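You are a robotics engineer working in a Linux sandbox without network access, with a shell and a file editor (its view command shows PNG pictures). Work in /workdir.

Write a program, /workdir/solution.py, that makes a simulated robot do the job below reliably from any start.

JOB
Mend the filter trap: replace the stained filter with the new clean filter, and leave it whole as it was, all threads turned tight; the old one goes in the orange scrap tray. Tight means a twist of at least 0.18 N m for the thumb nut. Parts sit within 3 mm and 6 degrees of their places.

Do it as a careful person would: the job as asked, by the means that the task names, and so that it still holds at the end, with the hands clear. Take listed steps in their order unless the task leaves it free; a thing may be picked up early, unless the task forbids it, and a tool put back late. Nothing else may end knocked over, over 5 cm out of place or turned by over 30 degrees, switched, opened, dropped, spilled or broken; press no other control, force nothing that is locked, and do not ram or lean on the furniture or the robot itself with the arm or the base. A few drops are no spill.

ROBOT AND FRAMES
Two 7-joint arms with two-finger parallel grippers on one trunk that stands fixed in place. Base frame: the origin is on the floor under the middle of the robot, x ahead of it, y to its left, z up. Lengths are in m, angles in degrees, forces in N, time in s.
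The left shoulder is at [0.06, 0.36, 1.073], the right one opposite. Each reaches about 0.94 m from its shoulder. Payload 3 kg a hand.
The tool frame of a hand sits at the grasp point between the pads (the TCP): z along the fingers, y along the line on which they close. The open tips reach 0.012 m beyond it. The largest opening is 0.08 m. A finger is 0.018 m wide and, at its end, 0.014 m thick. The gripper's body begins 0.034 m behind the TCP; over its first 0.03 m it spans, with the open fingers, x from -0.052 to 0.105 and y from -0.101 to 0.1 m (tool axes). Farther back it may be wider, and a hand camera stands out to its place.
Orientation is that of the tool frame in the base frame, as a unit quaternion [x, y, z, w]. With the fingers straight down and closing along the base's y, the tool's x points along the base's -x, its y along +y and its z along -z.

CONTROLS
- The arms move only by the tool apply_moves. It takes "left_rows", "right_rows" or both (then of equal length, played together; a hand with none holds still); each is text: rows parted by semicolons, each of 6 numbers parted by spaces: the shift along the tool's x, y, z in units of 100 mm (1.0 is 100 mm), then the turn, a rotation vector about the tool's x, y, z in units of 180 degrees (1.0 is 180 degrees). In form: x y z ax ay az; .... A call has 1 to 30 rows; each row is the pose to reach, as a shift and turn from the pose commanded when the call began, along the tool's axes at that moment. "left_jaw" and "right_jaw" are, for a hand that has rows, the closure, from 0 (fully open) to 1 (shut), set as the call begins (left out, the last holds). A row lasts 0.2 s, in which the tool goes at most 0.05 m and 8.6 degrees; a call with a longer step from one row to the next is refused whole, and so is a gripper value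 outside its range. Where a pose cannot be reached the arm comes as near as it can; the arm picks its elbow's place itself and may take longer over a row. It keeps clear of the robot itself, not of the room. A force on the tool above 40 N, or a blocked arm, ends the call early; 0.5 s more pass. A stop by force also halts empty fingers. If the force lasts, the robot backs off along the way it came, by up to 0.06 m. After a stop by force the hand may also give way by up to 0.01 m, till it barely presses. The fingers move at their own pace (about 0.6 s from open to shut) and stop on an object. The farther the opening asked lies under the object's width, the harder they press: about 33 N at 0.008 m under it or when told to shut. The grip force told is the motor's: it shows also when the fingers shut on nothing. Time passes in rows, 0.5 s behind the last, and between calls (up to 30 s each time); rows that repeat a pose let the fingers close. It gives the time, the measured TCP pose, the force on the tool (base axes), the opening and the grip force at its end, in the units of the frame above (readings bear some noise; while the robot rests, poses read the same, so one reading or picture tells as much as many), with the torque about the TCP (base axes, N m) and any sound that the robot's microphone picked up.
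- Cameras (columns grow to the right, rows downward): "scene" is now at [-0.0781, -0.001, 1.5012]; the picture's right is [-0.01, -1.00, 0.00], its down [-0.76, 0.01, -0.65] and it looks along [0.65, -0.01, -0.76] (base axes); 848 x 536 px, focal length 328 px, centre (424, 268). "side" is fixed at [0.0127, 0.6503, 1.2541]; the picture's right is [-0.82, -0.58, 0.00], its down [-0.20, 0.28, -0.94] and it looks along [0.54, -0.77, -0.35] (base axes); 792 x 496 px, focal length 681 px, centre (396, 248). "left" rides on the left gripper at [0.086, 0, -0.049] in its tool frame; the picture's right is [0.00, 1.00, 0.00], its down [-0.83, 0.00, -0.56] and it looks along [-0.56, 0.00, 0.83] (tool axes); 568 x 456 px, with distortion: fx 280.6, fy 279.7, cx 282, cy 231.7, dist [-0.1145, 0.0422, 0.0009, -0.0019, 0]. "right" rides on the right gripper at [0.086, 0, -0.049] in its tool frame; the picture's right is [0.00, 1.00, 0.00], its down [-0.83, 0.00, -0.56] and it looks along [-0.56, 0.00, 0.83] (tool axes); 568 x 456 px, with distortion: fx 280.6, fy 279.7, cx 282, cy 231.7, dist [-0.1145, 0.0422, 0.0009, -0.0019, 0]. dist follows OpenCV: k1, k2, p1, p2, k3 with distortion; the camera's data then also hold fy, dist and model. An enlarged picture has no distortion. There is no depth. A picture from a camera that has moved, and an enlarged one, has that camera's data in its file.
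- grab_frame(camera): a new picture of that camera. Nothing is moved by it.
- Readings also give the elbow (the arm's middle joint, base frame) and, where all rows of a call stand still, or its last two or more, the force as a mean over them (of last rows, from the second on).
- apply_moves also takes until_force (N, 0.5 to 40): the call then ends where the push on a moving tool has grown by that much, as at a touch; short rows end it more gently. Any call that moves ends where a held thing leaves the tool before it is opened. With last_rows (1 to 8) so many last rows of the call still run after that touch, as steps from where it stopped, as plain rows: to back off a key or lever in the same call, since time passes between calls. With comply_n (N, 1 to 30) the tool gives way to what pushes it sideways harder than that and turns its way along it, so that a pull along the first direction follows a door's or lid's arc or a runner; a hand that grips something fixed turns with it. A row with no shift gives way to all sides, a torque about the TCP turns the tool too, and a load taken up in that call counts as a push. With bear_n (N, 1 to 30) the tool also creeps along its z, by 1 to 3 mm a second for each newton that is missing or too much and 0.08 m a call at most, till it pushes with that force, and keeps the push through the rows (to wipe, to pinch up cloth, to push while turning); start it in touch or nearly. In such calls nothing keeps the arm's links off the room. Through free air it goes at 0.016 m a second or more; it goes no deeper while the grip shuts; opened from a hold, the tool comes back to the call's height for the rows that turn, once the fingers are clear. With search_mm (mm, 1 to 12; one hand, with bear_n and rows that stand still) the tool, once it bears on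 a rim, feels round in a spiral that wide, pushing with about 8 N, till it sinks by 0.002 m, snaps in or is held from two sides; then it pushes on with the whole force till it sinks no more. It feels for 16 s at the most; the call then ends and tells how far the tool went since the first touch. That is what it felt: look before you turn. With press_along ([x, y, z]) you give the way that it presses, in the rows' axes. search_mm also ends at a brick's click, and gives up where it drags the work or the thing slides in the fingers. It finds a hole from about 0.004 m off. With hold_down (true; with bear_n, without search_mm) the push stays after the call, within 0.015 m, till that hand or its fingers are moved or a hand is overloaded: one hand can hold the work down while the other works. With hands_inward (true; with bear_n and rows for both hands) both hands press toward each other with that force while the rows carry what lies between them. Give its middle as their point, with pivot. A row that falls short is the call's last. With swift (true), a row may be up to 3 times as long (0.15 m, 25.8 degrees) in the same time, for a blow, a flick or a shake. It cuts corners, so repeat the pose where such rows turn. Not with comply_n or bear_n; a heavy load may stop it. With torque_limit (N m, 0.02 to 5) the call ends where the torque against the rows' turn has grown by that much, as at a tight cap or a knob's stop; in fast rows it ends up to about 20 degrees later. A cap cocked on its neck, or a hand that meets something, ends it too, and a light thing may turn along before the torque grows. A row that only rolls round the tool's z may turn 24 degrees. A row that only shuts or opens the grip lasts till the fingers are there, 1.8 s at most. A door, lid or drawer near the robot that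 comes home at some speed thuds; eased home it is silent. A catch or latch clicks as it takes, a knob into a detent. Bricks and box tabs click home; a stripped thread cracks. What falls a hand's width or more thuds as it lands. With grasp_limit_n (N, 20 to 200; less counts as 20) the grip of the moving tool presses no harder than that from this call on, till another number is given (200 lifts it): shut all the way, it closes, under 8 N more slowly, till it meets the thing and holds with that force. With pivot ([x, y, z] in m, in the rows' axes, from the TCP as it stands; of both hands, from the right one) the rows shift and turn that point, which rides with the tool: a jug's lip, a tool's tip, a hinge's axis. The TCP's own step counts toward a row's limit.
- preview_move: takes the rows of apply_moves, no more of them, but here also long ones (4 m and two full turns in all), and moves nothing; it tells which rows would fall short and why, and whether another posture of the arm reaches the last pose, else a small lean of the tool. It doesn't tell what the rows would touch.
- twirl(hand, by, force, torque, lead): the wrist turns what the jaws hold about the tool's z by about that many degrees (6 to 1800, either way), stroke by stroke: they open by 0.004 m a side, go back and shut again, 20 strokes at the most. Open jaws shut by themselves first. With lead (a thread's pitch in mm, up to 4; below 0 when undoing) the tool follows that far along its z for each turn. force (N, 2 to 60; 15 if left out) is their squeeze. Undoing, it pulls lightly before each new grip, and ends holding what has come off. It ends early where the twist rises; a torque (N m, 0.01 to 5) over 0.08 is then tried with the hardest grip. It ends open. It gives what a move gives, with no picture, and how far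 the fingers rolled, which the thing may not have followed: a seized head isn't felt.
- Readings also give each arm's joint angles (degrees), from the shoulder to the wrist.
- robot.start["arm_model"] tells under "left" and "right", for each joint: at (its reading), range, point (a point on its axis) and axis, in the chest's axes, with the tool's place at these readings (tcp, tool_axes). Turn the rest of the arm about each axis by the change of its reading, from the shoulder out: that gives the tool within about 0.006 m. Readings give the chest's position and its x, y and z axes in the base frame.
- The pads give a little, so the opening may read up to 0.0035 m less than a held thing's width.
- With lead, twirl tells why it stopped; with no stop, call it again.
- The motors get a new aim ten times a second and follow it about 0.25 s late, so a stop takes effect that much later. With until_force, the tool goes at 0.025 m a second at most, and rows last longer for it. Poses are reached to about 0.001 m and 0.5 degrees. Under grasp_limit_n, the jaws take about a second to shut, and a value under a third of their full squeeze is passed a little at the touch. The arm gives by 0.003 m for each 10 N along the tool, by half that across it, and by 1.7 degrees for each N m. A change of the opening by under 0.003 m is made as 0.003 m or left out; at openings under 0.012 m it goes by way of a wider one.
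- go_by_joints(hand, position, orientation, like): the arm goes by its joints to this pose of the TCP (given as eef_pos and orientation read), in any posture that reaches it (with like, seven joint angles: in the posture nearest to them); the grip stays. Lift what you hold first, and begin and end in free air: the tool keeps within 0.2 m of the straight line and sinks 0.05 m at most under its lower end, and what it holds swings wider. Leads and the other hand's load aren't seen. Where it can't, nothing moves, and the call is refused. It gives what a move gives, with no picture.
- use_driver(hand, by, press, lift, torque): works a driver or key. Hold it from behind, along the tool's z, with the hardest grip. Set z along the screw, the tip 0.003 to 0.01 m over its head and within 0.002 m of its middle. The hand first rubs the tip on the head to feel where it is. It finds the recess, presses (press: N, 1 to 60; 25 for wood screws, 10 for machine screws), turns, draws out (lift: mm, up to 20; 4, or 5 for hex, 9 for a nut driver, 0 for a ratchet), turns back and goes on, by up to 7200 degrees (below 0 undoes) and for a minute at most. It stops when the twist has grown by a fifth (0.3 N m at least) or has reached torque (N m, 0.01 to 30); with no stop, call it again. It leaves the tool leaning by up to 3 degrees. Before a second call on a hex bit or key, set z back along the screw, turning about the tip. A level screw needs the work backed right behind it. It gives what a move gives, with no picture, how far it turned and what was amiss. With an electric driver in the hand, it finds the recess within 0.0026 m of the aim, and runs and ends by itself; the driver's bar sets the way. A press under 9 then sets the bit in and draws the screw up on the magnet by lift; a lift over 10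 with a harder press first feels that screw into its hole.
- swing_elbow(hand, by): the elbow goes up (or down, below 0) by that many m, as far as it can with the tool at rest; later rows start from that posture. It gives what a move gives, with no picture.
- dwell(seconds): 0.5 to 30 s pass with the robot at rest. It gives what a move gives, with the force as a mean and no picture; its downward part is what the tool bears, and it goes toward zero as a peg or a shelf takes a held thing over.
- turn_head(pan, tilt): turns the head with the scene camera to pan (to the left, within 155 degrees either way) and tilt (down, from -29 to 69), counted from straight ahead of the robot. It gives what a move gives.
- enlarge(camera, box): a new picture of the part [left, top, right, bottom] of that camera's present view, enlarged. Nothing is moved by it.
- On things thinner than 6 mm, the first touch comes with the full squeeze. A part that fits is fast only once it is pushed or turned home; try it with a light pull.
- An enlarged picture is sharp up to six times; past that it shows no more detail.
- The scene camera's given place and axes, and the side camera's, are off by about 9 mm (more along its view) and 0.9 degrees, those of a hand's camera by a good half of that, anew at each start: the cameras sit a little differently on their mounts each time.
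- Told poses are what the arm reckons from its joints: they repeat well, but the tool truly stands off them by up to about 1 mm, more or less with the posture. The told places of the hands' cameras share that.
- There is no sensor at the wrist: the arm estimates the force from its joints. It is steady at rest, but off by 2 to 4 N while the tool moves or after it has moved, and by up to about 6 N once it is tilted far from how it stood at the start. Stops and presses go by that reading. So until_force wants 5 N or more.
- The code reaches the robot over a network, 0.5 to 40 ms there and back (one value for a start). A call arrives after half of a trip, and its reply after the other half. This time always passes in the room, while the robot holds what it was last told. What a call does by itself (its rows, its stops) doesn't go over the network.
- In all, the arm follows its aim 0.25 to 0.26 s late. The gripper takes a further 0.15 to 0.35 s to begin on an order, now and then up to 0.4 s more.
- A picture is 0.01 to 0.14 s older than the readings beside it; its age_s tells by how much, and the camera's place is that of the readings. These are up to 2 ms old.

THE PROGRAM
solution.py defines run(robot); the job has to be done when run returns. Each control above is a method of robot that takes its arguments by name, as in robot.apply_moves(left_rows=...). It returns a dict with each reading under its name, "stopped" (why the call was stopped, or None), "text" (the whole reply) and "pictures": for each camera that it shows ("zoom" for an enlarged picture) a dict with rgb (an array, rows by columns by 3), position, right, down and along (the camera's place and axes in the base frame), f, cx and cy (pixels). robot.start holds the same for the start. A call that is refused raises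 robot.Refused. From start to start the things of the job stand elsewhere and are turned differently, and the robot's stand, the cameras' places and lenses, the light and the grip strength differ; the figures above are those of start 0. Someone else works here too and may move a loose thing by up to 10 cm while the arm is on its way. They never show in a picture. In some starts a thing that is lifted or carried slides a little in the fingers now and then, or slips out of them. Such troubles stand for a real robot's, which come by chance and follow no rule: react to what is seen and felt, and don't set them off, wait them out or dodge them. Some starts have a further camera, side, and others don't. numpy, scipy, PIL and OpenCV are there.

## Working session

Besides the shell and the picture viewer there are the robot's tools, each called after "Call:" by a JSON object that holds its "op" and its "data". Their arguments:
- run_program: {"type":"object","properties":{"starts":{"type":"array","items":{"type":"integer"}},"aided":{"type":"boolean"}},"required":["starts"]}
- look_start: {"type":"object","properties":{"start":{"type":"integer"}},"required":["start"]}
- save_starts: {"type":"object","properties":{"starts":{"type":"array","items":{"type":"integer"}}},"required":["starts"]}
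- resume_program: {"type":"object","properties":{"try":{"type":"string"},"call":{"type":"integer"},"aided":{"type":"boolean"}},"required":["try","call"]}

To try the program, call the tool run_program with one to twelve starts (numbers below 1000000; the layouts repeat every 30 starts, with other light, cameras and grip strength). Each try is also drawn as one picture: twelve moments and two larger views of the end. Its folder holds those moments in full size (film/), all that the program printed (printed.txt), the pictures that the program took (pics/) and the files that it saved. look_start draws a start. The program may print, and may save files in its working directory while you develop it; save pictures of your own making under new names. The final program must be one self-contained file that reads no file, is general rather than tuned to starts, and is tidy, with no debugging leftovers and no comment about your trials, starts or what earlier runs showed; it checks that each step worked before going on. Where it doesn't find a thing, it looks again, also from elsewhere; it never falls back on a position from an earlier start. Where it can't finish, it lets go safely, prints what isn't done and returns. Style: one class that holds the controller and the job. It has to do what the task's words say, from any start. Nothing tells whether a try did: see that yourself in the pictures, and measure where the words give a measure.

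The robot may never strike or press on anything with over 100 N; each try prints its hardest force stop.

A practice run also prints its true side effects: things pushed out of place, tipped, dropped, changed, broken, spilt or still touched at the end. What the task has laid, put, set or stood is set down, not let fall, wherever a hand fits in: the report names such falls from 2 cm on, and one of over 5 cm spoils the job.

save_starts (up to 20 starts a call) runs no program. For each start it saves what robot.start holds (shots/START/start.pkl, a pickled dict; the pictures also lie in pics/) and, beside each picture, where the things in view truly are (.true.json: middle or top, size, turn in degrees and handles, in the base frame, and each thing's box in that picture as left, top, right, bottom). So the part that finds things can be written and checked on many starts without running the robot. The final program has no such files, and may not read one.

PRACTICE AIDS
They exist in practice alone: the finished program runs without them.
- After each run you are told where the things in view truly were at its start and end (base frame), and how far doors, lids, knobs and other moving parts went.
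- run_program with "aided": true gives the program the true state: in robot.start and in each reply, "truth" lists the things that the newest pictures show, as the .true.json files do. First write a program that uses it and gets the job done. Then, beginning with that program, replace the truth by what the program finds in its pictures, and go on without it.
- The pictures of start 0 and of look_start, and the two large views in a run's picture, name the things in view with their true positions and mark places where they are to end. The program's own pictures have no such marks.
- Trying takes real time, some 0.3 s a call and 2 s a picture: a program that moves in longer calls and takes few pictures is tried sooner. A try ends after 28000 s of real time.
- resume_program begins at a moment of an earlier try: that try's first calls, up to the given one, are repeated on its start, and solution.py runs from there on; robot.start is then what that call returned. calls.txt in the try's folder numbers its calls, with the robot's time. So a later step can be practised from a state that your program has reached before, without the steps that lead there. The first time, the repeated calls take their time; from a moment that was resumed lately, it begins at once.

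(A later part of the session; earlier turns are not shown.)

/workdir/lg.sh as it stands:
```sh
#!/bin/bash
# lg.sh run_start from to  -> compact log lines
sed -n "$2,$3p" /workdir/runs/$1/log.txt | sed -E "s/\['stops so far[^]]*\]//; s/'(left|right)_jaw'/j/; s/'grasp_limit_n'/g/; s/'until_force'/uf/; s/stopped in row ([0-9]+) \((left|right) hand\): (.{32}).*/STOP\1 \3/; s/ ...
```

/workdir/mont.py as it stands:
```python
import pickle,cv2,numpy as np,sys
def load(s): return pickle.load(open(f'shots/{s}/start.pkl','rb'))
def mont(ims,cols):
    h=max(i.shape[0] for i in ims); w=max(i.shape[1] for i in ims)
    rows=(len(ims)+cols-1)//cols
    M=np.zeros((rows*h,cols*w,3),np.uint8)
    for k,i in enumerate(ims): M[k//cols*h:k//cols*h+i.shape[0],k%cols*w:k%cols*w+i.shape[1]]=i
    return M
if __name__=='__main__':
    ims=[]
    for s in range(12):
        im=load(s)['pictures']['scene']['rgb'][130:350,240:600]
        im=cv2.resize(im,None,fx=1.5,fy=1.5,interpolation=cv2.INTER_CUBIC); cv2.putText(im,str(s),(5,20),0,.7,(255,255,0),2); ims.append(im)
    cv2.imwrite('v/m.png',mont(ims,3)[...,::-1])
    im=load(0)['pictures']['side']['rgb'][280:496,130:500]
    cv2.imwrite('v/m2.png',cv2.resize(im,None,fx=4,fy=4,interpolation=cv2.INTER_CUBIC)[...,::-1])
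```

```bash
cd /workdir && sed -n 420,922p src/p3_job.py
```

```text
            self.call('turn_head', pan=pan, tilt=tilt)
            ahead = carry(turn(z=pan), [0.72 / np.tan(np.radians(tilt)), 0, BENCH_GUESS])
            view = self.look(ahead, 0.58, 'scene')
            for height in BENCH_GUESS + np.array([0, -0.06, 0.06]):
                fits = spot(view, SHAPES['trap'], height, ahead, 0.5)
                if fits and fits[0]['score'] > 0.35:
                    return view, fits[0]['pose']
        raise RuntimeError('the trap is nowhere to be seen')

    def measure_trap(self, rough):
        """Look at the trap from all round, which tells its pose and how the hand's camera sits."""
        model, sightings = SHAPES['trap'], []
        self.traps[self.hand] = rough
        for height, yaw in ((0.23, 0), (0.2, -50), (0.2, 50)):
            self.overlook(rough, height, yaw)
            view = self.look(carry(rough, [0, 0, 0.04]), 0.15)
            guesses = [raised(rough, z) @ turn(z=a) for z in (0, -0.02, 0.02) for a in (0, -5, 5)]
            fit = search(view, model, guesses, 0.06, LOOSE)
            if fit['score'] > FOUND:
                self.traps[self.hand] = fit['pose']
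                break
        else:
            raise RuntimeError('the %s hand does not see the trap' % self.hand)
        for yaw, distance, sideways, forward in CALIBRATION_VIEWS:
            middle = shift(*carry(self.trap, [0, 0, 0.065]))
            self.travel(self.drawn_in(middle @ turn(z=self.bearing(middle) + yaw) @ DOWN
                                      @ turn(sideways, forward) @ shift(z=-distance)))
            view = self.look(middle[:3, 3], 0.095)
            fit = search(view, model, [raised(self.trap, z) for z in (0, -0.006, 0.006)], 0.02, LOOSE)
            if fit['score'] > FOUND:
                told = view['pose'] @ inv(self.correction[self.hand])
                sightings.append((told, inv(view['pose']) @ fit['pose'], fit['certainty']))
                self.correction[self.hand], self.traps[self.hand] = calibrate(sightings)
        if len(sightings) < 4:
            raise RuntimeError('the %s hand sees the trap too poorly' % self.hand)

    def survey(self):
        self.rest_both()
        view, rough = self.find_trap()
        for hand in sorted(HANDS, key=lambda h: -self.distance(h, rough)):
            self.use(hand)
            self.measure_trap(next(iter(self.traps.values()), rough))
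        self.where = {name: self.seat(name) for name in SEAT if name != 'clean filter'}
        self.correction['scene'] = inv(view['pose']) @ shift(*(self.trap - rough)[:3, 3]) @ view['pose']
        view['pose'] = view['pose'] @ self.correction['scene']
        known = [(SHAPES['trap'], self.trap)]
        for name in ('tray', 'clean filter'):
            fits = spot(view, SHAPES[name], self.bench, self.trap[:3, 3], 0.42)
            if fits and fits[0]['score'] > FOUND:
                self.where[name] = fits[0]['pose']
                known.append((SHAPES[name], fits[0]['pose']))
        self.bare, self.strange = chart_bench(view, self.trap, known)
        for name in ('tray', 'clean filter'):
            if name not in self.where:
                self.hunt(name)

    # ------------------------------------------------------------ picking up

    def grasps(self, name, onward):
        """Ways to take a part: (tool pose, cost). The grip leans for a far goal, or to right a tumbled part."""
        model, pose = SHAPES[name], self.where[name]
        point = (carry(pose, [0, 0, model['grip']]) if slant(pose) < 25
                 else carry(raised(pose, 0.006), [0, 0, model['waist']]))
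        axis = pose[:3, 2] if slant(pose) > 4 else np.array([0, 0, 1])
        floor = max(self.bench, bottom(model, pose))
        wanted = 0 if name in NUTS else max(0, np.degrees((onward - EASY_REACH + 0.008) / 0.207))
        yaws = np.degrees(np.arctan2(axis[1], axis[0])) + np.arange(0, 360, 10)
        options = []
        for yaw in yaws if model['round'] else heading(pose) + np.array([90, 270]):
            tool = shift(*point) @ turn(z=yaw) @ DOWN
            _, y, z = axis @ tool[:3, :3]
            tip = np.clip(np.degrees(np.arctan(-y / z)), -25, 25) if abs(z) > 0.7 else 0
            tool = tool @ turn(x=tip)
            x, y, z = axis @ tool[:3, :3]
            tumble, askew = np.degrees([np.arctan2(x, -z), np.arcsin(abs(y))])
            leans = {*LEANS, *np.clip(np.round(np.array(LEANS) - tumble), LEANS[0], LEANS[-1])}
            for angle in sorted(leans) if askew < 15 or not model['round'] else ():
                grasp, held = tool @ turn(y=angle), wrap(tumble + angle)
                tips = carry(grasp, level(oblong(0.009, model['width'] / 2 + 0.01), 0.012))[:, 2].min()
                options.append((raised(grasp, max(0, floor + 0.002 - tips)),
                                0.15 * min(abs(held), 30) + 0.06 * max(0, LEANS[0] - held, held - LEANS[-1])
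                                + 0.3 * askew + 0.1 * abs(tip) + 0.5 * np.clip(wanted + held, 0, wanted)))
        return options

    def pick(self, name, goal):
        """Take a part up with the hand that best serves its way to a goal. A failed grasp is not tried again."""
        failed = []

        def choose(like=None):
            onward = self.distance(self.hand, goal) if self.serves(goal) else 0
            choice = self.easiest([(pose, cost + sum(max(0, 8 - turned(pose, other) / 5) for other in failed)
                                    + (0 if like is None else turned(pose, like) / 60))
                                   for pose, cost in self.grasps(name, onward)], name)
            if choice is None:
                raise RuntimeError('the %s is out of reach' % name)
            return choice

        for _ in range(8):
            source = self.where[name]
            able = [h for h in HANDS if self.distance(h, source) < EASY_REACH]
            self.use(min(able, key=lambda h: max(self.distance(h, source), self.distance(h, goal)))
                     if able else min(HANDS, key=lambda h: self.distance(h, source)))
            grasp = choose()
            self.hover(name, grasp)
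            if (self.locate(name) and apart(self.where[name], source) < 0.01
                    and slant(inv(source) @ self.where[name]) < 8):
                grasp = choose(grasp)
                if self.take(name, grasp):
                    return
                failed.append(grasp)
        raise RuntimeError('the %s could not be picked up' % name)

    def take(self, name, grasp):
        """Go round a part, grip it and lift it. Tells whether it came along."""
        self.hover(name, grasp)
        if self.feel(grasp, 9) < 0.003 and self.shut(name):
            self.load, self.grip = name, inv(self.tool()) @ self.where.pop(name)
            self.snags = []
            if self.draw_out() and (self.check_grip() or abs(self.opening - SHAPES[name]['width']) < 0.006):
                return True
            self.feel(grasp)
            self.where[name] = self.tool() @ self.grip
        self.let_go(name)
        return False

    def draw_out(self):
        """Lift the load gently off what it sits on. Tells whether it came free."""
        lift = SHAPES[self.load]['entry'] + 0.008
        return self.feel(self.drawn_in(raised(self.aim[self.hand], lift)), 15) < 0.004

    def let_go(self, name):
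        self.open(self.gape(name))
        self.move(self.drawn_in(self.aim[self.hand] @ shift(z=-0.055)), step=0.015)

    def well_held(self):
        return abs(lean(self.grip)) < (6 if self.load in NUTS else 25)

    def serves(self, goal):
        """Whether the working hand should go to a goal, rather than hand its load over."""
        return self.distance(self.hand, goal) < max(EASY_REACH, min(self.distance(h, goal) for h in HANDS) + 0.001)

    # ------------------------------------------------------------ putting down

    def holds_for(self, target, yaws, cost=0.0):
        """Ways to hold the load on a target: (tool pose, cost). It is upright, as far as lean and reach allow."""
        stance, limited = np.eye(4), np.clip(lean(self.grip), LEANS[0], LEANS[-1] + 6)
        if limited != lean(self.grip):
            attitude = DOWN @ turn(y=limited) @ self.grip
            stance = grounded(SHAPES[self.load], turn(z=-heading(attitude)) @ attitude)
        angle = np.radians(self.bearing(target))
        outward = np.array([np.sin(angle), -np.cos(angle), 0])
        tips = (0,) if self.distance(self.hand, target) < EASY_REACH - 0.03 else (0, 1, 2, 3.5)
        return [(shift(*target[:3, 3]) @ turn(*tip * outward) @ shift(*-target[:3, 3]) @ target @ turn(z=yaw)
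                 @ stance @ inv(self.grip), cost + 0.25 * tip ** 2) for yaw in yaws for tip in tips]

    def bring_over(self, options, height):
        """Hold the load a height over its place. Gives the tool's goal, or None if the load has shifted."""
        goal, grip = self.easiest(options, self.load), self.grip
        if goal is None:
            raise InterruptedError('the %s cannot be held at its place' % self.load)
        self.convey(self.drawn_in(raised(goal, height + 0.01)))
        self.check_grip()
        change = grip @ inv(self.grip)
        if norm(change[:3, 3]) > 0.008 or slant(change) > 5:
            return None
        self.move(raised(goal @ change, height), step=0.01)
        return goal @ change

    def release(self):
        """Let go of the load where it stands, and see how it lies."""
        name = self.load
        self.where[name] = self.tool() @ self.grip
        self.let_go(name)
        self.locate(name)

    def free_places(self, hands):
        """Places on the bare bench for the load, within easy reach of some hands: (pose, cost).

        For a tumbled load they are spread wide, as the hand needs room to lean both ways.
        """
        model = SHAPES[self.load]
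        every, count = (4, 20) if self.well_held() else (12, 80)
        places = GRID[::every, ::every].reshape(-1, 2)
        places = places[(lookup(self.bare, places) > 0.025) & (norm(places - self.trap[:2, 3], axis=1) < 0.55)]
        others = np.array([(*carry(pose, [x, y, 0])[:2], radius) for name, pose in self.where.items()
                           for x, y, radius in SHAPES[name].get('room', [(0, 0, 0.07)])] + [s[:3] for s in self.snags])
        cost = norm(places - self.trap[:2, 3], axis=1)
        for hand in hands:
            reach = norm(places - self.shoulder[hand][:2], axis=1)
            across = SIDE[hand] * (self.shoulder[hand][1] - places[:, 1])
            cost += 30 * np.maximum(reach - 0.76, 0) + 10 * np.maximum(0.36 - reach, 0) + np.maximum(across - 0.4, 0)
        found = []
        for yaw in (range(0, 180, 30) if self.load == 'lid' else (0,)):
            gap = np.inf
            for x, y, radius in model['room']:
                at = places + carry(turn(z=yaw), [x, y, 0])[:2]
                beside = (norm(at[:, None] - others[:, :2], axis=2) - others[:, 2]).min(1)
                gap = np.minimum(gap, np.minimum(lookup(self.bare, at), beside + 0.01) - radius)
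            total = cost + 0.3 * np.square(np.maximum(1 - gap / 0.022, 0))
            found += [(shift(*places[i], self.bench) @ turn(z=yaw), total[i]) for i in np.argsort(total)[:count]]
        return sorted(found, key=lambda place: place[1])[:count]

    def looks_bare(self, target):
        """Whether the hand's camera sees bare bench at a target."""
        model = SHAPES[self.load]
        view = self.look(target[:3, 3], model['size'])
        points = carry(target, np.concatenate([level(ring(r * share, 12, x), 0) for x, _, r in model['room']
                                               for share in (0.3, 0.6, 0.9)]))
        points = points[shown(view, points)]
        return len(points) < 5 or sample(colour_mask(view, 'green'), pixels(view, points)[None]).mean() > 0.7

    def righting_effort(self, pose):
        """How awkward the next grasp will be, if a tool pose leaves the load still tumbled."""
        leaning = lean(inv(pose))
        if abs(lean(self.grip) - leaning) < 20:
            return 0.0
        again = pose @ turn(y=(LEANS[-2] if lean(self.grip) < 0 else LEANS[0]) - leaning)
        return min(self.effort(again, self.gape(self.load), self.obstacles(self.load)), 10)

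    def put_on_bench(self, hands=()):
        """Set the load down on a free place. Tells whether it is seen to stand there."""
        name = self.load
        for attempt in range(7):
            yaws = range(0, 360, 30 if SHAPES[name]['round'] else 180)
            options = [(pose, cost + self.righting_effort(pose))
                       for place, drawback in self.free_places({self.hand, *hands})
                       for pose, cost in self.holds_for(place, yaws, 3 * drawback)]
            goal = self.bring_over(options, LOW)
            if goal is None:
                continue
            place = shift(*(goal @ self.grip)[:2, 3], self.bench) @ turn(z=heading(goal @ self.grip))
            if attempt > 3 or self.looks_bare(place):
                if 0 < self.feel(raised(goal, -0.007)) < (0.012 if self.well_held() else 0.022):
                    self.release()
                    return slant(self.where[name]) < 8
                self.draw_out()
            self.snags.append((*place[:2, 3], 0.03, self.bench + 0.03))
        raise RuntimeError('there is no free place for the %s' % name)

    def put_in_tray(self):
        """Set the load down in the tray, once that is seen under it. Tells whether it went in."""
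        for _ in range(4):
            tray, floor = self.where['tray'], self.bench + SHAPES['tray']['floor']
            options = [option for x in np.linspace(-0.021, 0.021, 5) for y in np.linspace(-0.018, 0.018, 5)
                       for option in self.holds_for(shift(*carry(tray, [x, y, 0])[:2], floor),
                                                    range(0, 360, 15), 20 * np.hypot(x, y))]
            goal = self.bring_over(options, LOW)
            if not (self.inspect('tray') and self.well_held()):
                break
            if goal is not None and apart(tray, self.where['tray']) < 0.004:
                if self.feel(raised(goal, -0.007)) > 0.016:
                    break
                self.release()
                return True
        return False

    def put_in_trap(self):
        """Lower the load into its seat, feeling round where it catches. Tells whether it went home."""
        name = self.load
        for _ in range(4):
            if not self.well_held():
                break
            seat = self.seat(name)
            options = (self.holds_for(seat, range(0, 360, 10)) if SHAPES[name]['round']
                       else self.holds_for(seat, [0]) + self.holds_for(seat, [180], 2))
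            goal = self.bring_over(options, SHAPES[name]['entry'] + 0.005)
            if goal is None:
                continue
            self.feel(raised(goal, -0.004))
            if self.tool()[2, 3] > goal[2, 3] + 0.0025:
                self.play([self.aim[self.hand]], bear_n=8, search_mm=2.5)
                self.feel(raised(self.aim[self.hand], goal[2, 3] - 0.004 - self.aim[self.hand][2, 3]))
            if self.tool()[2, 3] < goal[2, 3] + self.tolerance(name):
                self.release()
                return True
            self.draw_out()
        return False

    def in_tray(self, name):
        x, y, z = carry(inv(self.where['tray']) @ self.where[name], SHAPES[name]['middle'])
        return abs(x) < 0.04 and abs(y) < 0.036 and z < 0.03

    def sits(self, name):
        offset = (self.where[name] - self.seat(name))[:3, 3]
        return np.abs(offset).max() < self.tolerance(name) and slant(self.where[name]) < 5

    # ------------------------------------------------------------ the nuts

    def on_stud(self, name):
        seat, pose = self.seat(name), self.where[name]
        return name in NUTS and apart(pose, seat) < 0.004 and pose[2, 3] > seat[2, 3] - 0.006 and slant(pose) < 12

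    def over_stud(self, name, yaw_from_middle):
        """The tool pose that grips a nut on its stud, leaning no more than the reach demands."""
        at = shift(*carry(self.where.get(name, self.seat(name)), [0, 0, SHAPES[name]['grip']]))
        angle = np.radians(self.bearing(at))
        sway = norm(carry(inv(self.grip), [0, 0, -0.207])[:2]) if self.load else 0
        for tip in np.arange(0, 6, 0.5):
            pose = (at @ turn(tip * np.sin(angle), -tip * np.cos(angle))
                    @ turn(z=self.wrist_middle(at) + yaw_from_middle) @ DOWN)
            if self.stretch(pose) + sway < ARM_STRETCH:
                return pose
        raise InterruptedError('the stud of the %s is out of reach' % name)

    def go_round_nut(self, name, yaw_from_middle):
        """Bring the open fingers round a nut that is on its stud. Tells whether it is there."""
        self.use(min(HANDS, key=lambda h: self.distance(h, self.seat(name))))
        self.travel(self.over_stud(name, yaw_from_middle) @ shift(z=-0.05), self.gape(name))
        if not (self.locate(name) and self.on_stud(name)):
            return False
        self.where[name] = raised(self.seat(name), max(0, (self.where[name] - self.seat(name))[2, 3]))
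        if self.feel(self.over_stud(name, yaw_from_middle), 9) > 0.003:
            raise InterruptedError('the fingers do not get round the %s' % name)
        return True

    def comes_up(self):
        """Pull lightly on the gripped nut. Tells whether it follows the hand."""
        start, low = self.aim[self.hand], self.tool()[2, 3]
        self.play([start @ shift(z=-0.0045)] * 2)
        free = self.tool()[2, 3] - low > 0.003
        if not free:
            self.play([start])
        return free

    def unscrew_nut(self, name):
        """Turn a nut off its stud and lift it; the open fingers are round it."""
        for _ in range(16):
            self.roll(-STROKE, -PITCH * STROKE / 360, 0, grasp_limit_n=200)
            if not self.holds():
                raise InterruptedError('the %s is not between the fingers' % name)
            start = self.aim[self.hand]
            if self.comes_up():
                seated = self.where.pop(name)
                self.load, self.grip = name, DOWN @ shift(z=-SHAPES[name]['grip'])
                if self.draw_out():
                    self.check_grip()
                    return
                self.feel(start)
                self.where[name] = seated
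            self.open(self.gape(name))
            self.roll_back(-STROKE / 2)
        raise InterruptedError('the %s does not come off' % name)

    def start_nut(self):
        """Set the held nut on its stud and turn it till the thread holds. Tells whether it does."""
        name = self.load
        for _ in range(4):
            if not self.well_held():
                break
            upright = self.over_stud(name, STROKE / 2) @ DOWN @ shift(z=-SHAPES[name]['grip'])
            upright = upright @ turn(z=heading(DOWN @ self.grip))
            goal = self.bring_over([(upright @ inv(self.grip), 0)], SHAPES[name]['entry'] + 0.005)
            if goal is None:
                continue
            self.feel(raised(goal, 0.001))
            start = self.aim[self.hand] @ self.grip
            self.play([start @ shift(z=-0.0005 - PITCH * a / 360) @ turn(z=-a) @ inv(self.grip)
                       for a in np.linspace(0, 240, 31)[1:]])
            if not self.comes_up():
                self.where[name] = raised(self.seat(name), (self.tool() @ self.grip - self.seat(name))[2, 3])
                self.open(self.gape(name))
                return True
            self.draw_out()
        return False

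    def tighten_nut(self, name):
        """Run a started nut down and tighten it; the open fingers are round it. Tells whether it is tight."""
        tight, lowest = False, self.seat(name)[2, 3]
        for _ in range(20):
            self.roll_back(STROKE / 2)
            self.move(self.over_stud(name, STROKE / 2))
            if not self.shut(name):
                break
            sink = min(PITCH * STROKE / 360, max(0, self.where[name][2, 3] - lowest))
            stopped = self.roll(STROKE, sink, torque_limit=TWIST)
            self.where[name] = raised(self.where[name], -sink)
            self.open(self.gape(name))
            tight = (stopped or not sink) and self.twist_holds()
            if tight:
                break
        self.let_go(name)
        self.locate(name)
        return tight and self.sits(name)

    def twist_holds(self):
        """Try the nut with the hardest grip. Tells whether it stands the twist."""
        reply = self.call('twirl', hand=self.hand, by=90, force=30, torque=TWIST, lead=1000 * PITCH)
        self.aim[self.hand] = self.tool()
        return 'torque asked for' in reply['text']

    # ------------------------------------------------------------ the steps

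    def set_aside(self, name):
        if not self.on_stud(name):
            self.pick(name, self.where[name])
        elif self.go_round_nut(name, -STROKE / 2):
            self.unscrew_nut(name)
        return self.load and self.put_on_bench()

    def fetch(self, name, goal):
        """Get a part well into the hand that serves a goal, by way of the bench if need be."""
        for _ in range(5):
            self.pick(name, goal)
            if self.serves(goal) and self.well_held():
                return
            self.put_on_bench({self.hand, min(HANDS, key=lambda h: self.distance(h, goal))})
        raise RuntimeError('the %s cannot be held as it has to be' % name)

    def scrap(self, name):
        if not self.in_tray(name):
            self.fetch(name, self.where['tray'])
            if not self.put_in_tray():
                self.put_on_bench()
        self.locate('tray')
        return self.in_tray(name)

    def fit(self, name):
        self.fetch(name, self.seat(name))
        if self.put_in_trap():
            return self.sits(name)
        self.put_on_bench()
        return False

    def screw_on(self, name):
        if not self.on_stud(name):
            self.fetch(name, self.seat(name))
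            if not self.start_nut():
                self.put_on_bench()
                return False
        elif not self.go_round_nut(name, STROKE / 2):
            return False
        if self.tighten_nut(name):
            return True
        self.set_aside(name)
        return False

    def recover(self):
        """After a mishap: set down what is still held, and find what has fallen."""
        name, self.load = self.load, None
        if name and self.shut(name):
            self.load = name
            if self.draw_out():
                self.put_on_bench()
                return
        if name:
            self.where[name] = self.tool() @ self.grip
        self.open(max(self.opening, self.gape(name or NUTS[0])))
        self.rise(self.bench + CRUISE)
        if name:
            self.hunt(name)

    def carry_out(self, step, name):
        """Do a step till it is seen to have worked."""
        troubled = False
        for _ in range(8):
            try:
                if troubled:
                    self.recover()
                troubled = False
                if step(name):
                    return
            except InterruptedError as trouble:
                print('Trouble: %s.' % trouble)
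                troubled = True
        raise RuntimeError('it did not work after several tries')

    def empty_hand(self):
        """Set down what is still held: on a free place, else on whatever lies under it."""
        if self.load and self.holds():
            try:
                self.put_on_bench()
            except (InterruptedError, RuntimeError):
                if self.load and self.holds():
                    self.feel(raised(self.aim[self.hand], self.bench - self.tool()[2, 3]))
        if self.traps:
            self.open(max(self.opening, self.gape(self.load or NUTS[0])))

    def withdraw(self):
        for action in (self.empty_hand, self.rest_both):
            try:
                action()
            except (InterruptedError, self.robot.Refused) as trouble:
                print('While withdrawing: %s.' % trouble)

    def mend(self):
        steps = [(self.set_aside, name, 'take off the ') for name in NUTS + ('lid', 'collar')]
        steps += [(self.scrap, 'stained filter', 'scrap the ')]
        steps += [(self.fit, name, 'put in the ') for name in ('clean filter', 'collar', 'lid')]
        steps += [(self.screw_on, name, 'tighten the ') for name in NUTS]
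        try:
            self.survey()
            while steps:
                self.carry_out(*steps[0][:2])
                steps.pop(0)
            print('The trap is mended.')
        except (InterruptedError, RuntimeError, self.robot.Refused) as reason:
            print('Stopped: %s.' % reason)
            print('Not done: %s.' % '; '.join(words + name for _, name, words in steps))
        self.withdraw()


def run(robot):
    TrapMender(robot).mend()
```

```bash
cd /workdir && cat x_inj.py build.sh && cat src/p4_debug.py && ls runs | tail -30
```

```text
INJECT, CHANCE, WILD, SEED = 3, 0.25, 0.1, 3
#!/bin/bash
cd /workdir; cat src/p1_geom.py src/p2_vis.py src/p3_job.py > solution.py
[ "$1" = final ] || cat src/p4_debug.py >> solution.py
[ -n "$2" ] && cat $2 >> solution.py
python -c "import solution" && wc -l solution.py


# ================================================================ development only
import os, pickle, time, traceback, sys
np.set_printoptions(precision=1, suppress=True, linewidth=200)
TRUE = {'first nut': 'thumb nut', 'second nut': 'thumb nut', 'lid': 'trap lid', 'collar': 'red collar',
        'clean filter': 'clean filter', 'stained filter': 'stained filter', 'tray': 'scrap tray'}
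INJECT, CHANCE, WILD, SEED = 0, 0.3, 0.0, 0
def log(*a):
    with open('log.txt', 'a') as f: f.write(' '.join(str(x) for x in a) + '\n')
_search = search
_state = dict(n=0, fits=[], view=None, me=None)
def search(view, model, *a, **k):
    f = _search(view, model, *a, **k); _state['fits'].append((view, model, f)); return f
def _flush():
    v = _state['view']
    if v is None: return
    im = np.clip(v['rgb'], 0, 255).astype(np.uint8)[..., ::-1].copy()
    fits = sorted([x for x in _state['fits'] if x[0] is v], key=lambda x: -x[2]['score'])[:3]
    for _, m, f in fits:
        w = outline(v, m, f['pose'])[1]
        for u in w: im[int(round(u[1])), int(round(u[0]))] = (0, 255, 0) if f['score'] > FOUND else (0, 0, 255)
        if len(w): cv2.putText(im, '%.2f' % f['score'], tuple(int(x) for x in np.clip(w.min(0), 30, 500)), 0, .5, (0, 255, 255), 1)
    cv2.putText(im, _state['tag'], (5, im.shape[0] - 6), 0, .5, (0, 255, 255), 1)
    os.makedirs('dbg', exist_ok=True)
    cv2.imwrite('dbg%03d.jpg' % _state['n'], im, [1, 88])
    _state['fits'] = []; _state['view'] = None
class Debug(TrapMender):
    truth = None; ncall = 0
    def call(self, control, **k):
        o = super().call(control, **k); self.ncall += 1
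        if o.get('truth'): self.truth = o['truth']
        if control in ('apply_moves', 'twirl', 'dwell'):
            h = self.hand
            opts = {a: (round(b, 2) if isinstance(b, float) else b) for a, b in k.items() if 'rows' not in a}
            n = k.get(h + '_rows', '').count(';') + 1
            extra = [l for l in o['text'].split('\n') if not l.startswith(('left', 'right', 'chest', 'head', 't:', 'truth', 'stops so'))]
            log('   #%d t%.1f' % (self.ncall, o['t']), sys._getframe(2).f_code.co_name, h[0], n, opts, np.array(o[h + '_eef_pos']) * 1000, 'yaw%.0f' % self.yaw(self.tool()), 'F', o[h + '_ft_force'], 'Tz', o[h + '_wrist_torque'][2], 'op', o[h + '_opening'], o[h + '_finger_force'], 'Q', np.round(o[h + '_joint angles']).astype(int).tolist(), (o['stopped'] or '')[:150], str(extra)[:400] if extra and not o['stopped'] or control == 'twirl' or 'search_mm' in k else '')
        for l in o.get('text', '').split('\n'):
            if any(w in l for w in ('crack', 'thud', 'click', 'sound', 'heard')): log('  SOUND', l[:200])
        if control == 'enlarge': self.pic = o['pictures']['zoom']
        return o
    def look(self, *a, **k):
        _flush()
        v = super().look(*a, **k); _state['n'] += 1; _state['view'] = v
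        _state['tag'] = '%d %s %s' % (_state['n'], sys._getframe(1).f_code.co_name, self.load or '')
        ok, jpg = cv2.imencode('.png', self.pic['rgb'])
        if os.environ.get('KEEP', '1') == '1':
            pickle.dump(dict(png=jpg, pic={k: x for k, x in self.pic.items() if k != 'rgb'}, pose=v['pose'], fingers=v['screens'] and (self.tool(), self.opening), load=self.load, truth=self.truth, tag=_state['tag'], grip=self.grip, where=dict(self.where), trap=self.traps.get(self.hand)), open('view%03d.pkl' % _state['n'], 'wb'))
        log('  look', _state['tag'])
        return v
    def err(self, name, pose):
        if pose is None: return None
        c = carry(pose, SHAPES[name]['middle']); s = 'at %s slant %.1f yaw %.1f' % (c * 1000, slant(pose), heading(pose))
        T = [t for t in self.truth or [] if t['name'] == TRUE[name] and 'centre' in t]
        if T:
            t = min(T, key=lambda t: norm(c - t['centre'])); s += ' ERR %s tilt %s yaw %s' % ((c - t['centre']) * 1000, t['tilt'], t['yaw'])
        return s
    def examine(self, name, *a, **k):
        t0 = time.time(); f = super().examine(name, *a, **k)
        log('  SEE', sys._getframe(1).f_code.co_name, name, self.err(name, f['pose']), 'score %.2f' % f['score'], '%.1fs' % (time.time() - t0)); return f
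    def candidates(self, view, name):
        t0 = time.time(); ps = super().candidates(view, name)
        log('  CANDIDATES', name, [self.err(name, p) for p in ps], '%.1fs' % (time.time() - t0)); return ps
    def check_grip(self, *a, **k):
        r = super().check_grip(*a, **k); g = self.grip @ shift(z=SHAPES[self.load]['grip'])
        log('  GRIP', self.load, r, g[:3, 3] * 1000, 'lean %.1f side %.1f' % (lean(self.grip), np.degrees(g[1, 2]))); return r
    def take(self, name, grasp):
        log('  TAKE', name, 'yaw %.0f lean %.0f held %.0f effort %.2f' % (self.yaw(grasp), lean(inv(grasp)), lean(inv(grasp) @ self.where[name]), self.effort(grasp, self.gape(name), self.obstacles(name))))
        return super().take(name, grasp)
    drops = 0
    def glide(self, poses, opening=None):
        if INJECT and self.load and sys._getframe(1).f_code.co_name == 'convey' and len(poses) > 4:
            if not hasattr(self, 'rng'): self.rng = np.random.default_rng(int(1e6 * self.trap[0, 3]) + SEED)
            if self.drops < INJECT and self.rng.random() < CHANCE:
                self.drops += 1; k = int(self.rng.integers(1, len(poses) - 1)); super().glide(poses[:k])
                if self.rng.random() < WILD:
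                    self.move(self.drawn_in(raised(self.aim[self.hand], 0.035)))
                    self.move(self.drawn_in(self.aim[self.hand] @ turn(y=self.rng.uniform(20, 50)))); poses = poses[:k] + [self.aim[self.hand]] * 3
                log('INJECT', self.load, 'at', (self.tool() @ self.grip - self.trap)[:3, 3] * 1000); print('(injected drop of the %s)' % self.load)
                self.play(poses[k:k + 5], self.opening + 0.008); self.play([self.aim[self.hand]] * 3)
        super().glide(poses, opening)
    def measure_trap(self, *a):
        super().measure_trap(*a); log('TRAP', self.hand, self.trap[:3, 3] * 1000, 'yaw %.2f slant %.2f' % (heading(self.trap), slant(self.trap)), 'fix', unscrew(self.correction[self.hand]) * 1000)
    def carry_out(self, step, name):
        log('STEP', step.__name__, name, 'call', self.ncall, 't', self.reading['t']); 
        pickle.dump({k: v for k, v in self.__dict__.items() if k not in ('robot', 'reading', 'pic', 'truth')}, open('state%04d.pkl' % self.ncall, 'wb'))
        super().carry_out(step, name)
    def recover(self):
        log('RECOVER', self.load, 'call', self.ncall); super().recover()
    def hunt(self, name):
        log('HUNT', name); super().hunt(name)
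def run(robot):
    t0 = time.time(); me = Debug(robot)
    try: me.mend()
    except Exception: traceback.print_exc(file=sys.stdout)
    _flush()
    print('sim %.0f s, real %.0f s, calls %d' % (me.reading['t'], time.time() - t0, me.ncall))
022_start118
023_start118
024_start133
024_start143
024_start148
024_start156
024_start178
024_start186
024_start81
024_start84
024_start85
024_start87
024_start88
024_start89
025_start118
026_start118
027_start126
028_start126
029_start100
029_start101
029_start208
029_start90
029_start91
029_start92
029_start93
029_start94
029_start95
029_start97
029_start98
029_start99
```

```bash
cd /workdir && for r in 93 95 101 208; do echo == $r; cat runs/029_start$r/printed.txt; grep -nE "^(STEP|INJECT|RECOVER|HUNT)|SOUND|TAKE" runs/029_start$r/log.txt | cut -c1-130 | tail -32; done
```

```text
== 93
(injected drop of the collar)
Trouble: the collar has left the fingers.
Stopped: the collar could not be picked up.
Not done: take off the collar; scrap the stained filter; put in the clean filter; put in the collar; put in the lid; tighten the first nut; tighten the second nut.
sim 441 s, real 392 s, calls 254
40:STEP set_aside first nut call 39 t 52.2
101:STEP set_aside second nut call 93 t 150.3
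162:STEP set_aside lid call 148 t 255.3
167:  TAKE lid yaw -0 lean -0 held -0 effort 0.02
188:STEP set_aside collar call 166 t 279.6
194:  TAKE collar yaw -40 lean -0 held 0 effort 0.29
203:INJECT collar at [-31.1  77.9  98.7]
205:RECOVER collar call 177
210:HUNT collar
219:  TAKE collar yaw -36 lean -13 held -7 effort 5.72
229:  TAKE collar yaw -177 lean 14 held 12 effort 6.44
239:  TAKE collar yaw -107 lean -20 held -14 effort 9.91
251:  TAKE collar yaw -198 lean 18 held 13 effort 7.08
261:  TAKE collar yaw -56 lean -11 held -4 effort 9.75
271:  TAKE collar yaw -169 lean 24 held 23 effort 6.85
281:  TAKE collar yaw -36 lean -13 held -7 effort 5.79
292:  TAKE collar yaw -87 lean 4 held 11 effort 10.95
== 95
(injected drop of the stained filter)
Trouble: the stained filter has left the fingers.
Stopped: the stained filter is out of reach.
Not done: scrap the stained filter; put in the clean filter; put in the collar; put in the lid; tighten the first nut; tighten the second nut.
sim 373 s, real 366 s, calls 215
40:STEP set_aside first nut call 39 t 53.4
102:STEP set_aside second nut call 94 t 153.1
163:STEP set_aside lid call 149 t 257.9
168:  TAKE lid yaw -0 lean -0 held -0 effort 0.02
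189:STEP set_aside collar call 167 t 282.3
195:  TAKE collar yaw -40 lean -0 held 0 effort 0.27
216:STEP scrap stained filter call 186 t 311.4
223:  TAKE stained filter yaw 50 lean -0 held -0 effort 0.50
232:INJECT stained filter at [  8.8 -45.1  75.6]
234:RECOVER stained filter call 199
239:HUNT stained filter
== 101
(injected drop of the second nut)
Trouble: the second nut has left the fingers.
(injected drop of the second nut)
Trouble: the second nut has left the fingers.
Trouble: the second nut has left the fingers.
Trouble: the second nut has left the fingers.
Stopped: the second nut is out of reach.
Not done: take off the second nut; take off the lid; take off the collar; scrap the stained filter; put in the clean filter; put in the collar; put in the lid; tighten the first nut; tighten the second nut.
sim 926 s, real 1047 s, calls 450
40:STEP set_aside first nut call 39 t 51.5
101:STEP set_aside second nut call 93 t 151.8
156:INJECT second nut at [-46.1  50.2  67.8]
158:RECOVER second nut call 146
163:HUNT second nut
174:  TAKE second nut yaw -19 lean -23 held -19 effort 16.55
186:INJECT second nut at [-49.  53.  60.]
188:RECOVER second nut call 168
193:HUNT second nut
205:  TAKE second nut yaw 4 lean -23 held 67 effort 2.93
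215:RECOVER second nut call 186
220:HUNT second nut
230:  TAKE second nut yaw -4 lean -18 held 162 effort 0.09
242:HUNT second nut
253:  TAKE second nut yaw -48 lean -23 held 157 effort 1.96
280:  TAKE second nut yaw -15 lean -18 held 72 effort 0.12
289:RECOVER second nut call 239
291:  SOUND heard: thud
295:HUNT second nut
359:HUNT second nut
411:HUNT second nut
462:HUNT second nut
517:HUNT second nut
570:HUNT second nut
622:HUNT second nut
== 208
(injected drop of the second nut)
Trouble: the second nut has left the fingers.
Stopped: the second nut is out of reach.
Not done: take off the second nut; take off the lid; take off the collar; scrap the stained filter; put in the clean filter; put in the collar; put in the lid; tighten the first nut; tighten the second nut.
sim 507 s, real 593 s, calls 244
40:STEP set_aside first nut call 39 t 52.3
101:STEP set_aside second nut call 93 t 152.7
150:INJECT second nut at [-13.9  50.3  75.6]
152:RECOVER second nut call 139
157:HUNT second nut
213:HUNT second nut
269:HUNT second nut
```

```bash
cd /workdir && ./lg.sh 029_start93 203 240 200; echo; ./lg.sh 029_start95 232 262 220 | grep -v "^ #"; cat m.py
```

```text
INJECT collar at [-31.1 77.9 98.7]
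 #177 t297.3 glide l 5 {j: 0.18} [670.2 182.8 873.2] yaw-26 F [1.9, -0.4, -0.2] Tz -0.11 op 0.0652 0.0 Q [59, 41, -47, 106, 39, 51, -34] 
RECOVER collar call 177
 #178 t300.8 shut l 1 {g: 20, j: 1.0} [670.1 182.8 873.2] yaw-26 F [1.8, -0.4, -0.3] Tz -0.1 op 0.0 16.3 Q [59, 41, -47, 106, 39, 51, -34] 
 #179 t302.1 shut l 4 {} [670.1 182.8 873.2] yaw-26 F [1.7, -0.4, -0.3] Tz -0.11 op 0.0 16.0 Q [59, 41, -47, 106, 39, 51, -34] 
 #180 t303.4 open l 1 {j: 0.12} [670.1 182.8 873.2] yaw-26 F [1.8, -0.4, -0.3] Tz -0.11 op 0.07 0.0 Q [59, 41, -47, 106, 39, 51, -34] 
 #181 t304.3 glide l 2 {} [670.3 183.2 879.7] yaw-26 F [1.4, 0.2, -0.6] Tz -0.09 op 0.07 0.1 Q [59, 40, -48, 106, 38, 51, -34] 
HUNT collar
 #182 t305.5 glide l 3 {j: 0.0} [640.6 191.5 929.2] yaw-16 F [0.6, -0.5, -1.0] Tz -0.05 op 0.0801 0.0 Q [67, 32, -55, 113, 33, 52, -22] 
 look 35 hunt 
 CANDIDATES collar ['at [687.1 130.2 769.4] slant 6.4 yaw 0.7 ERR [ 1.1 -1.8 -1.6] tilt 7 yaw -83.0'] 0.3s
 look 36 examine 
 SEE hunt collar at [687.2 130.4 770.1] slant 7.5 yaw 0.7 ERR [ 1.2 -1.6 -0.9] tilt 7 yaw -83.0 score 0.99 0.8s
 #185 t308.3 glide l 7 {j: 0.12} [679.3 141. 877.7] yaw-36 F [0.3, 0.5, 0.3] Tz -0.12 op 0.07 0.1 Q [55, 36, -39, 109, 50, 38, -52] 
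 look 37 examine 
 SEE inspect collar at [687.2 130.5 770.3] slant 7.4 yaw 103.7 ERR [ 1.2 -1.5 -0.7] tilt 7 yaw -83.0 score 0.99 0.8s
 TAKE collar yaw -36 lean -13 held -7 effort 5.72
 #187 t309.7 glide l 2 {j: 0.12} [679.8 140. 876.5] yaw-36 F [0.3, 0.2, 0.7] Tz -0.12 op 0.07 0.1 Q [55, 37, -39, 109, 49, 39, -50] 
 #188 t314.5 feel l 30 {uf: 9} [683.5 136. 823. ] yaw-36 F [-0.1, -1.8, 1.8] Tz 0.01 op 0.07 0.1 Q [52, 43, -35, 106, 55, 36, -54] STOP21 the force on the tool changed by
 #189 t315.6 feel l 16 {uf: 9} [683.5 135.9 822.8] yaw-36 F [-0.1, -2.1, 1.5] Tz -0.09 op 0.07 0.1 Q [52, 43, -35, 106, 55, 35, -53] STOP3 the force on the tool changed by
 #190 t316.3 open l 1 {j: 0.12} [683.7 136.4 823.3] yaw-36 F [0.7, -1.1, 1.3] Tz -0.05 op 0.07 0.6 Q [52, 43, -35, 106, 55, 36, -54] 
 #191 t317.8 glide l 5 {} [675.1 145.6 876.1] yaw-36 F [1.1, -1.1, -0.7] Tz -0.28 op 0.07 0.0 Q [55, 36, -39, 110, 49, 38, -51] 
 #192 t319.3 glide l 2 {} [675.5 145.8 879.2] yaw-36 F [0.2, -1.4, -0.6] Tz -0.32 op 0.07 0.0 Q [55, 36, -39, 110, 49, 39, -51] 
 #193 t324.0 glide l 21 {j: 0.12} [671.6 136.1 880.4] yaw-176 F [0.5, -1.0, -0.1] Tz -0.12 op 0.07 0.0 Q [38, 28, -16, 118, 19, 17, -168] 
 look 38 examine 
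 SEE inspect collar at [686.9 130.6 770.1] slant 7.3 yaw 103.7 ERR [ 0.9 -1.4 -0.9] tilt 7 yaw -83.0 score 0.99 0.7s
 TAKE collar yaw -177 lean 14 held 12 effort 6.44
 #195 t325.5 glide l 2 {j: 0.12} [674.7 136.9 879.3] yaw-177 F [0.3, -0.7, 0.6] Tz -0.07 op 0.07 0.1 Q [35, 29, -15, 115, 19, 22, -170] 
 #196 t330.3 feel l 30 {uf: 9} [681.2 133.9 825.7] yaw-177 F [0.2, -1.1, 1.5] Tz -0.06 op 0.07 0.8 Q [32, 36, -11, 112, 20, 18, -171] STOP22 the force on the tool changed by
 #197 t331.4 feel l 16 {uf: 9} [680.9 134.2 825.7] yaw-177 F [-0.4, -1.3, 1.3] Tz -0.09 op 0.07 0.5 Q [32, 36, -11, 113, 20, 18, -171] STOP3 the force on the tool changed by
 #198 t332.2 open l 1 {j: 0.12} [681. 134.2 825.8] yaw-177 F [-0.4, -1.1, 0.6] Tz -0.09 op 0.07 0.5 Q [32, 36, -11, 113, 20, 18, -171] 
 #199 t333.7 glide l 5 {} [667.8 140.4 878. ] yaw-177 F [-0.3, -1.9, -0.2] Tz -0.12 op 0.07 0.0 Q [33, 28, -13, 117, 17, 21, -169] 
 #200 t338.3 glide l 18 {j: 0.12} [682.7 140.6 879.3] yaw-57 F [-0.4, -1.4, -0.9] Tz -0.04 op 0.07 0.0 Q [49, 36, -33, 106, 41, 42, -66] 
 #201 t339.2 glide l 2 {j: 0.12} [682.5 140.7 874.1] yaw-57 F [-0.2, -0.7, -0.1] Tz 0.01 op 0.07 0.1 Q [48, 36, -33, 106, 41, 42, -66] 
 look 39 examine 
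 SEE inspect collar at [687.3 130.7 770.4] slant 7.5 yaw 103.7 ERR [ 1.3 -1.3 -0.6] tilt 7 yaw -83.0 score 0.96 0.6s
 TAKE collar yaw -107 lean -20 held -14 effort 9.91
 #203 t340.8 glide l 2 {} [682.5 140.9 879.7] yaw-57 F [0.1, -0.6, -0.6] Tz -0.08 op 0.07 0.0 Q [49, 35, -33, 106, 41, 42, -66] 

INJECT stained filter at [ 8.8 -45.1 75.6]
RECOVER stained filter call 199
HUNT stained filter
 look 40 hunt 
 CANDIDATES stained filter ['at [881.9 -7.3 779.3] slant 106.6 yaw -71.6 ERR [ 1.9 2.7 -2.7] tilt 91 yaw 4.0', 'at [1314.4 -116.7 771.9] slant 83.2 yaw 104.1 ERR [ 434.4 -106.7 -10.1] tilt 91 yaw 4.0', 'at [1043.4 161. 7
 look 41 examine 
 SEE hunt stained filter at [875.7 -9.4 786. ] slant 105.5 yaw -72.7 ERR [-4.3 0.6 4. ] tilt 91 yaw 4.0 score 0.53 4.9s
 look 42 examine 
 SEE hunt stained filter at [1321.4 -114.4 771.8] slant 84.4 yaw 95.0 score 0.31 4.3s
 look 43 examine 
 SEE hunt stained filter at [1046.2 162.6 779.8] slant 95.4 yaw 127.8 score 0.14 6.5s
 look 44 hunt 
 CANDIDATES stained filter ['at [1044.7 205.7 784.3] slant 70.9 yaw -3.4 ERR [164.7 215.7 2.3] tilt 91 yaw 4.0', 'at [882. -6. 778.8] slant 112.3 yaw 4.0 ERR [ 2. 4. -3.2] tilt 91 yaw 4.0', 'at [972.1 101.6 787.1] slant 
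 look 45 examine 
 SEE hunt stained filter at [1066. 236.7 752.4] slant 93.9 yaw 68.1 score 0.31 4.0s
 look 46 examine 
 SEE hunt stained filter at [879.4 -10.9 784.1] slant 89.5 yaw 110.1 ERR [-0.6 -0.9 2.1] tilt 91 yaw 4.0 score 0.67 6.9s
import sys,cv2
from mont import mont
ims=[]
for a in sys.argv[2:]:
    r,ns=a.split(':')
    for n in ns.split(','): ims.append(cv2.imread('runs/%s/dbg%03d.jpg'%(r,int(n))))
ims=[cv2.resize(i,(480,int(480*i.shape[0]/i.shape[1])),interpolation=cv2.INTER_AREA) for i in ims]
cv2.imwrite('v/m.png',mont(ims,int(sys.argv[1])))
```

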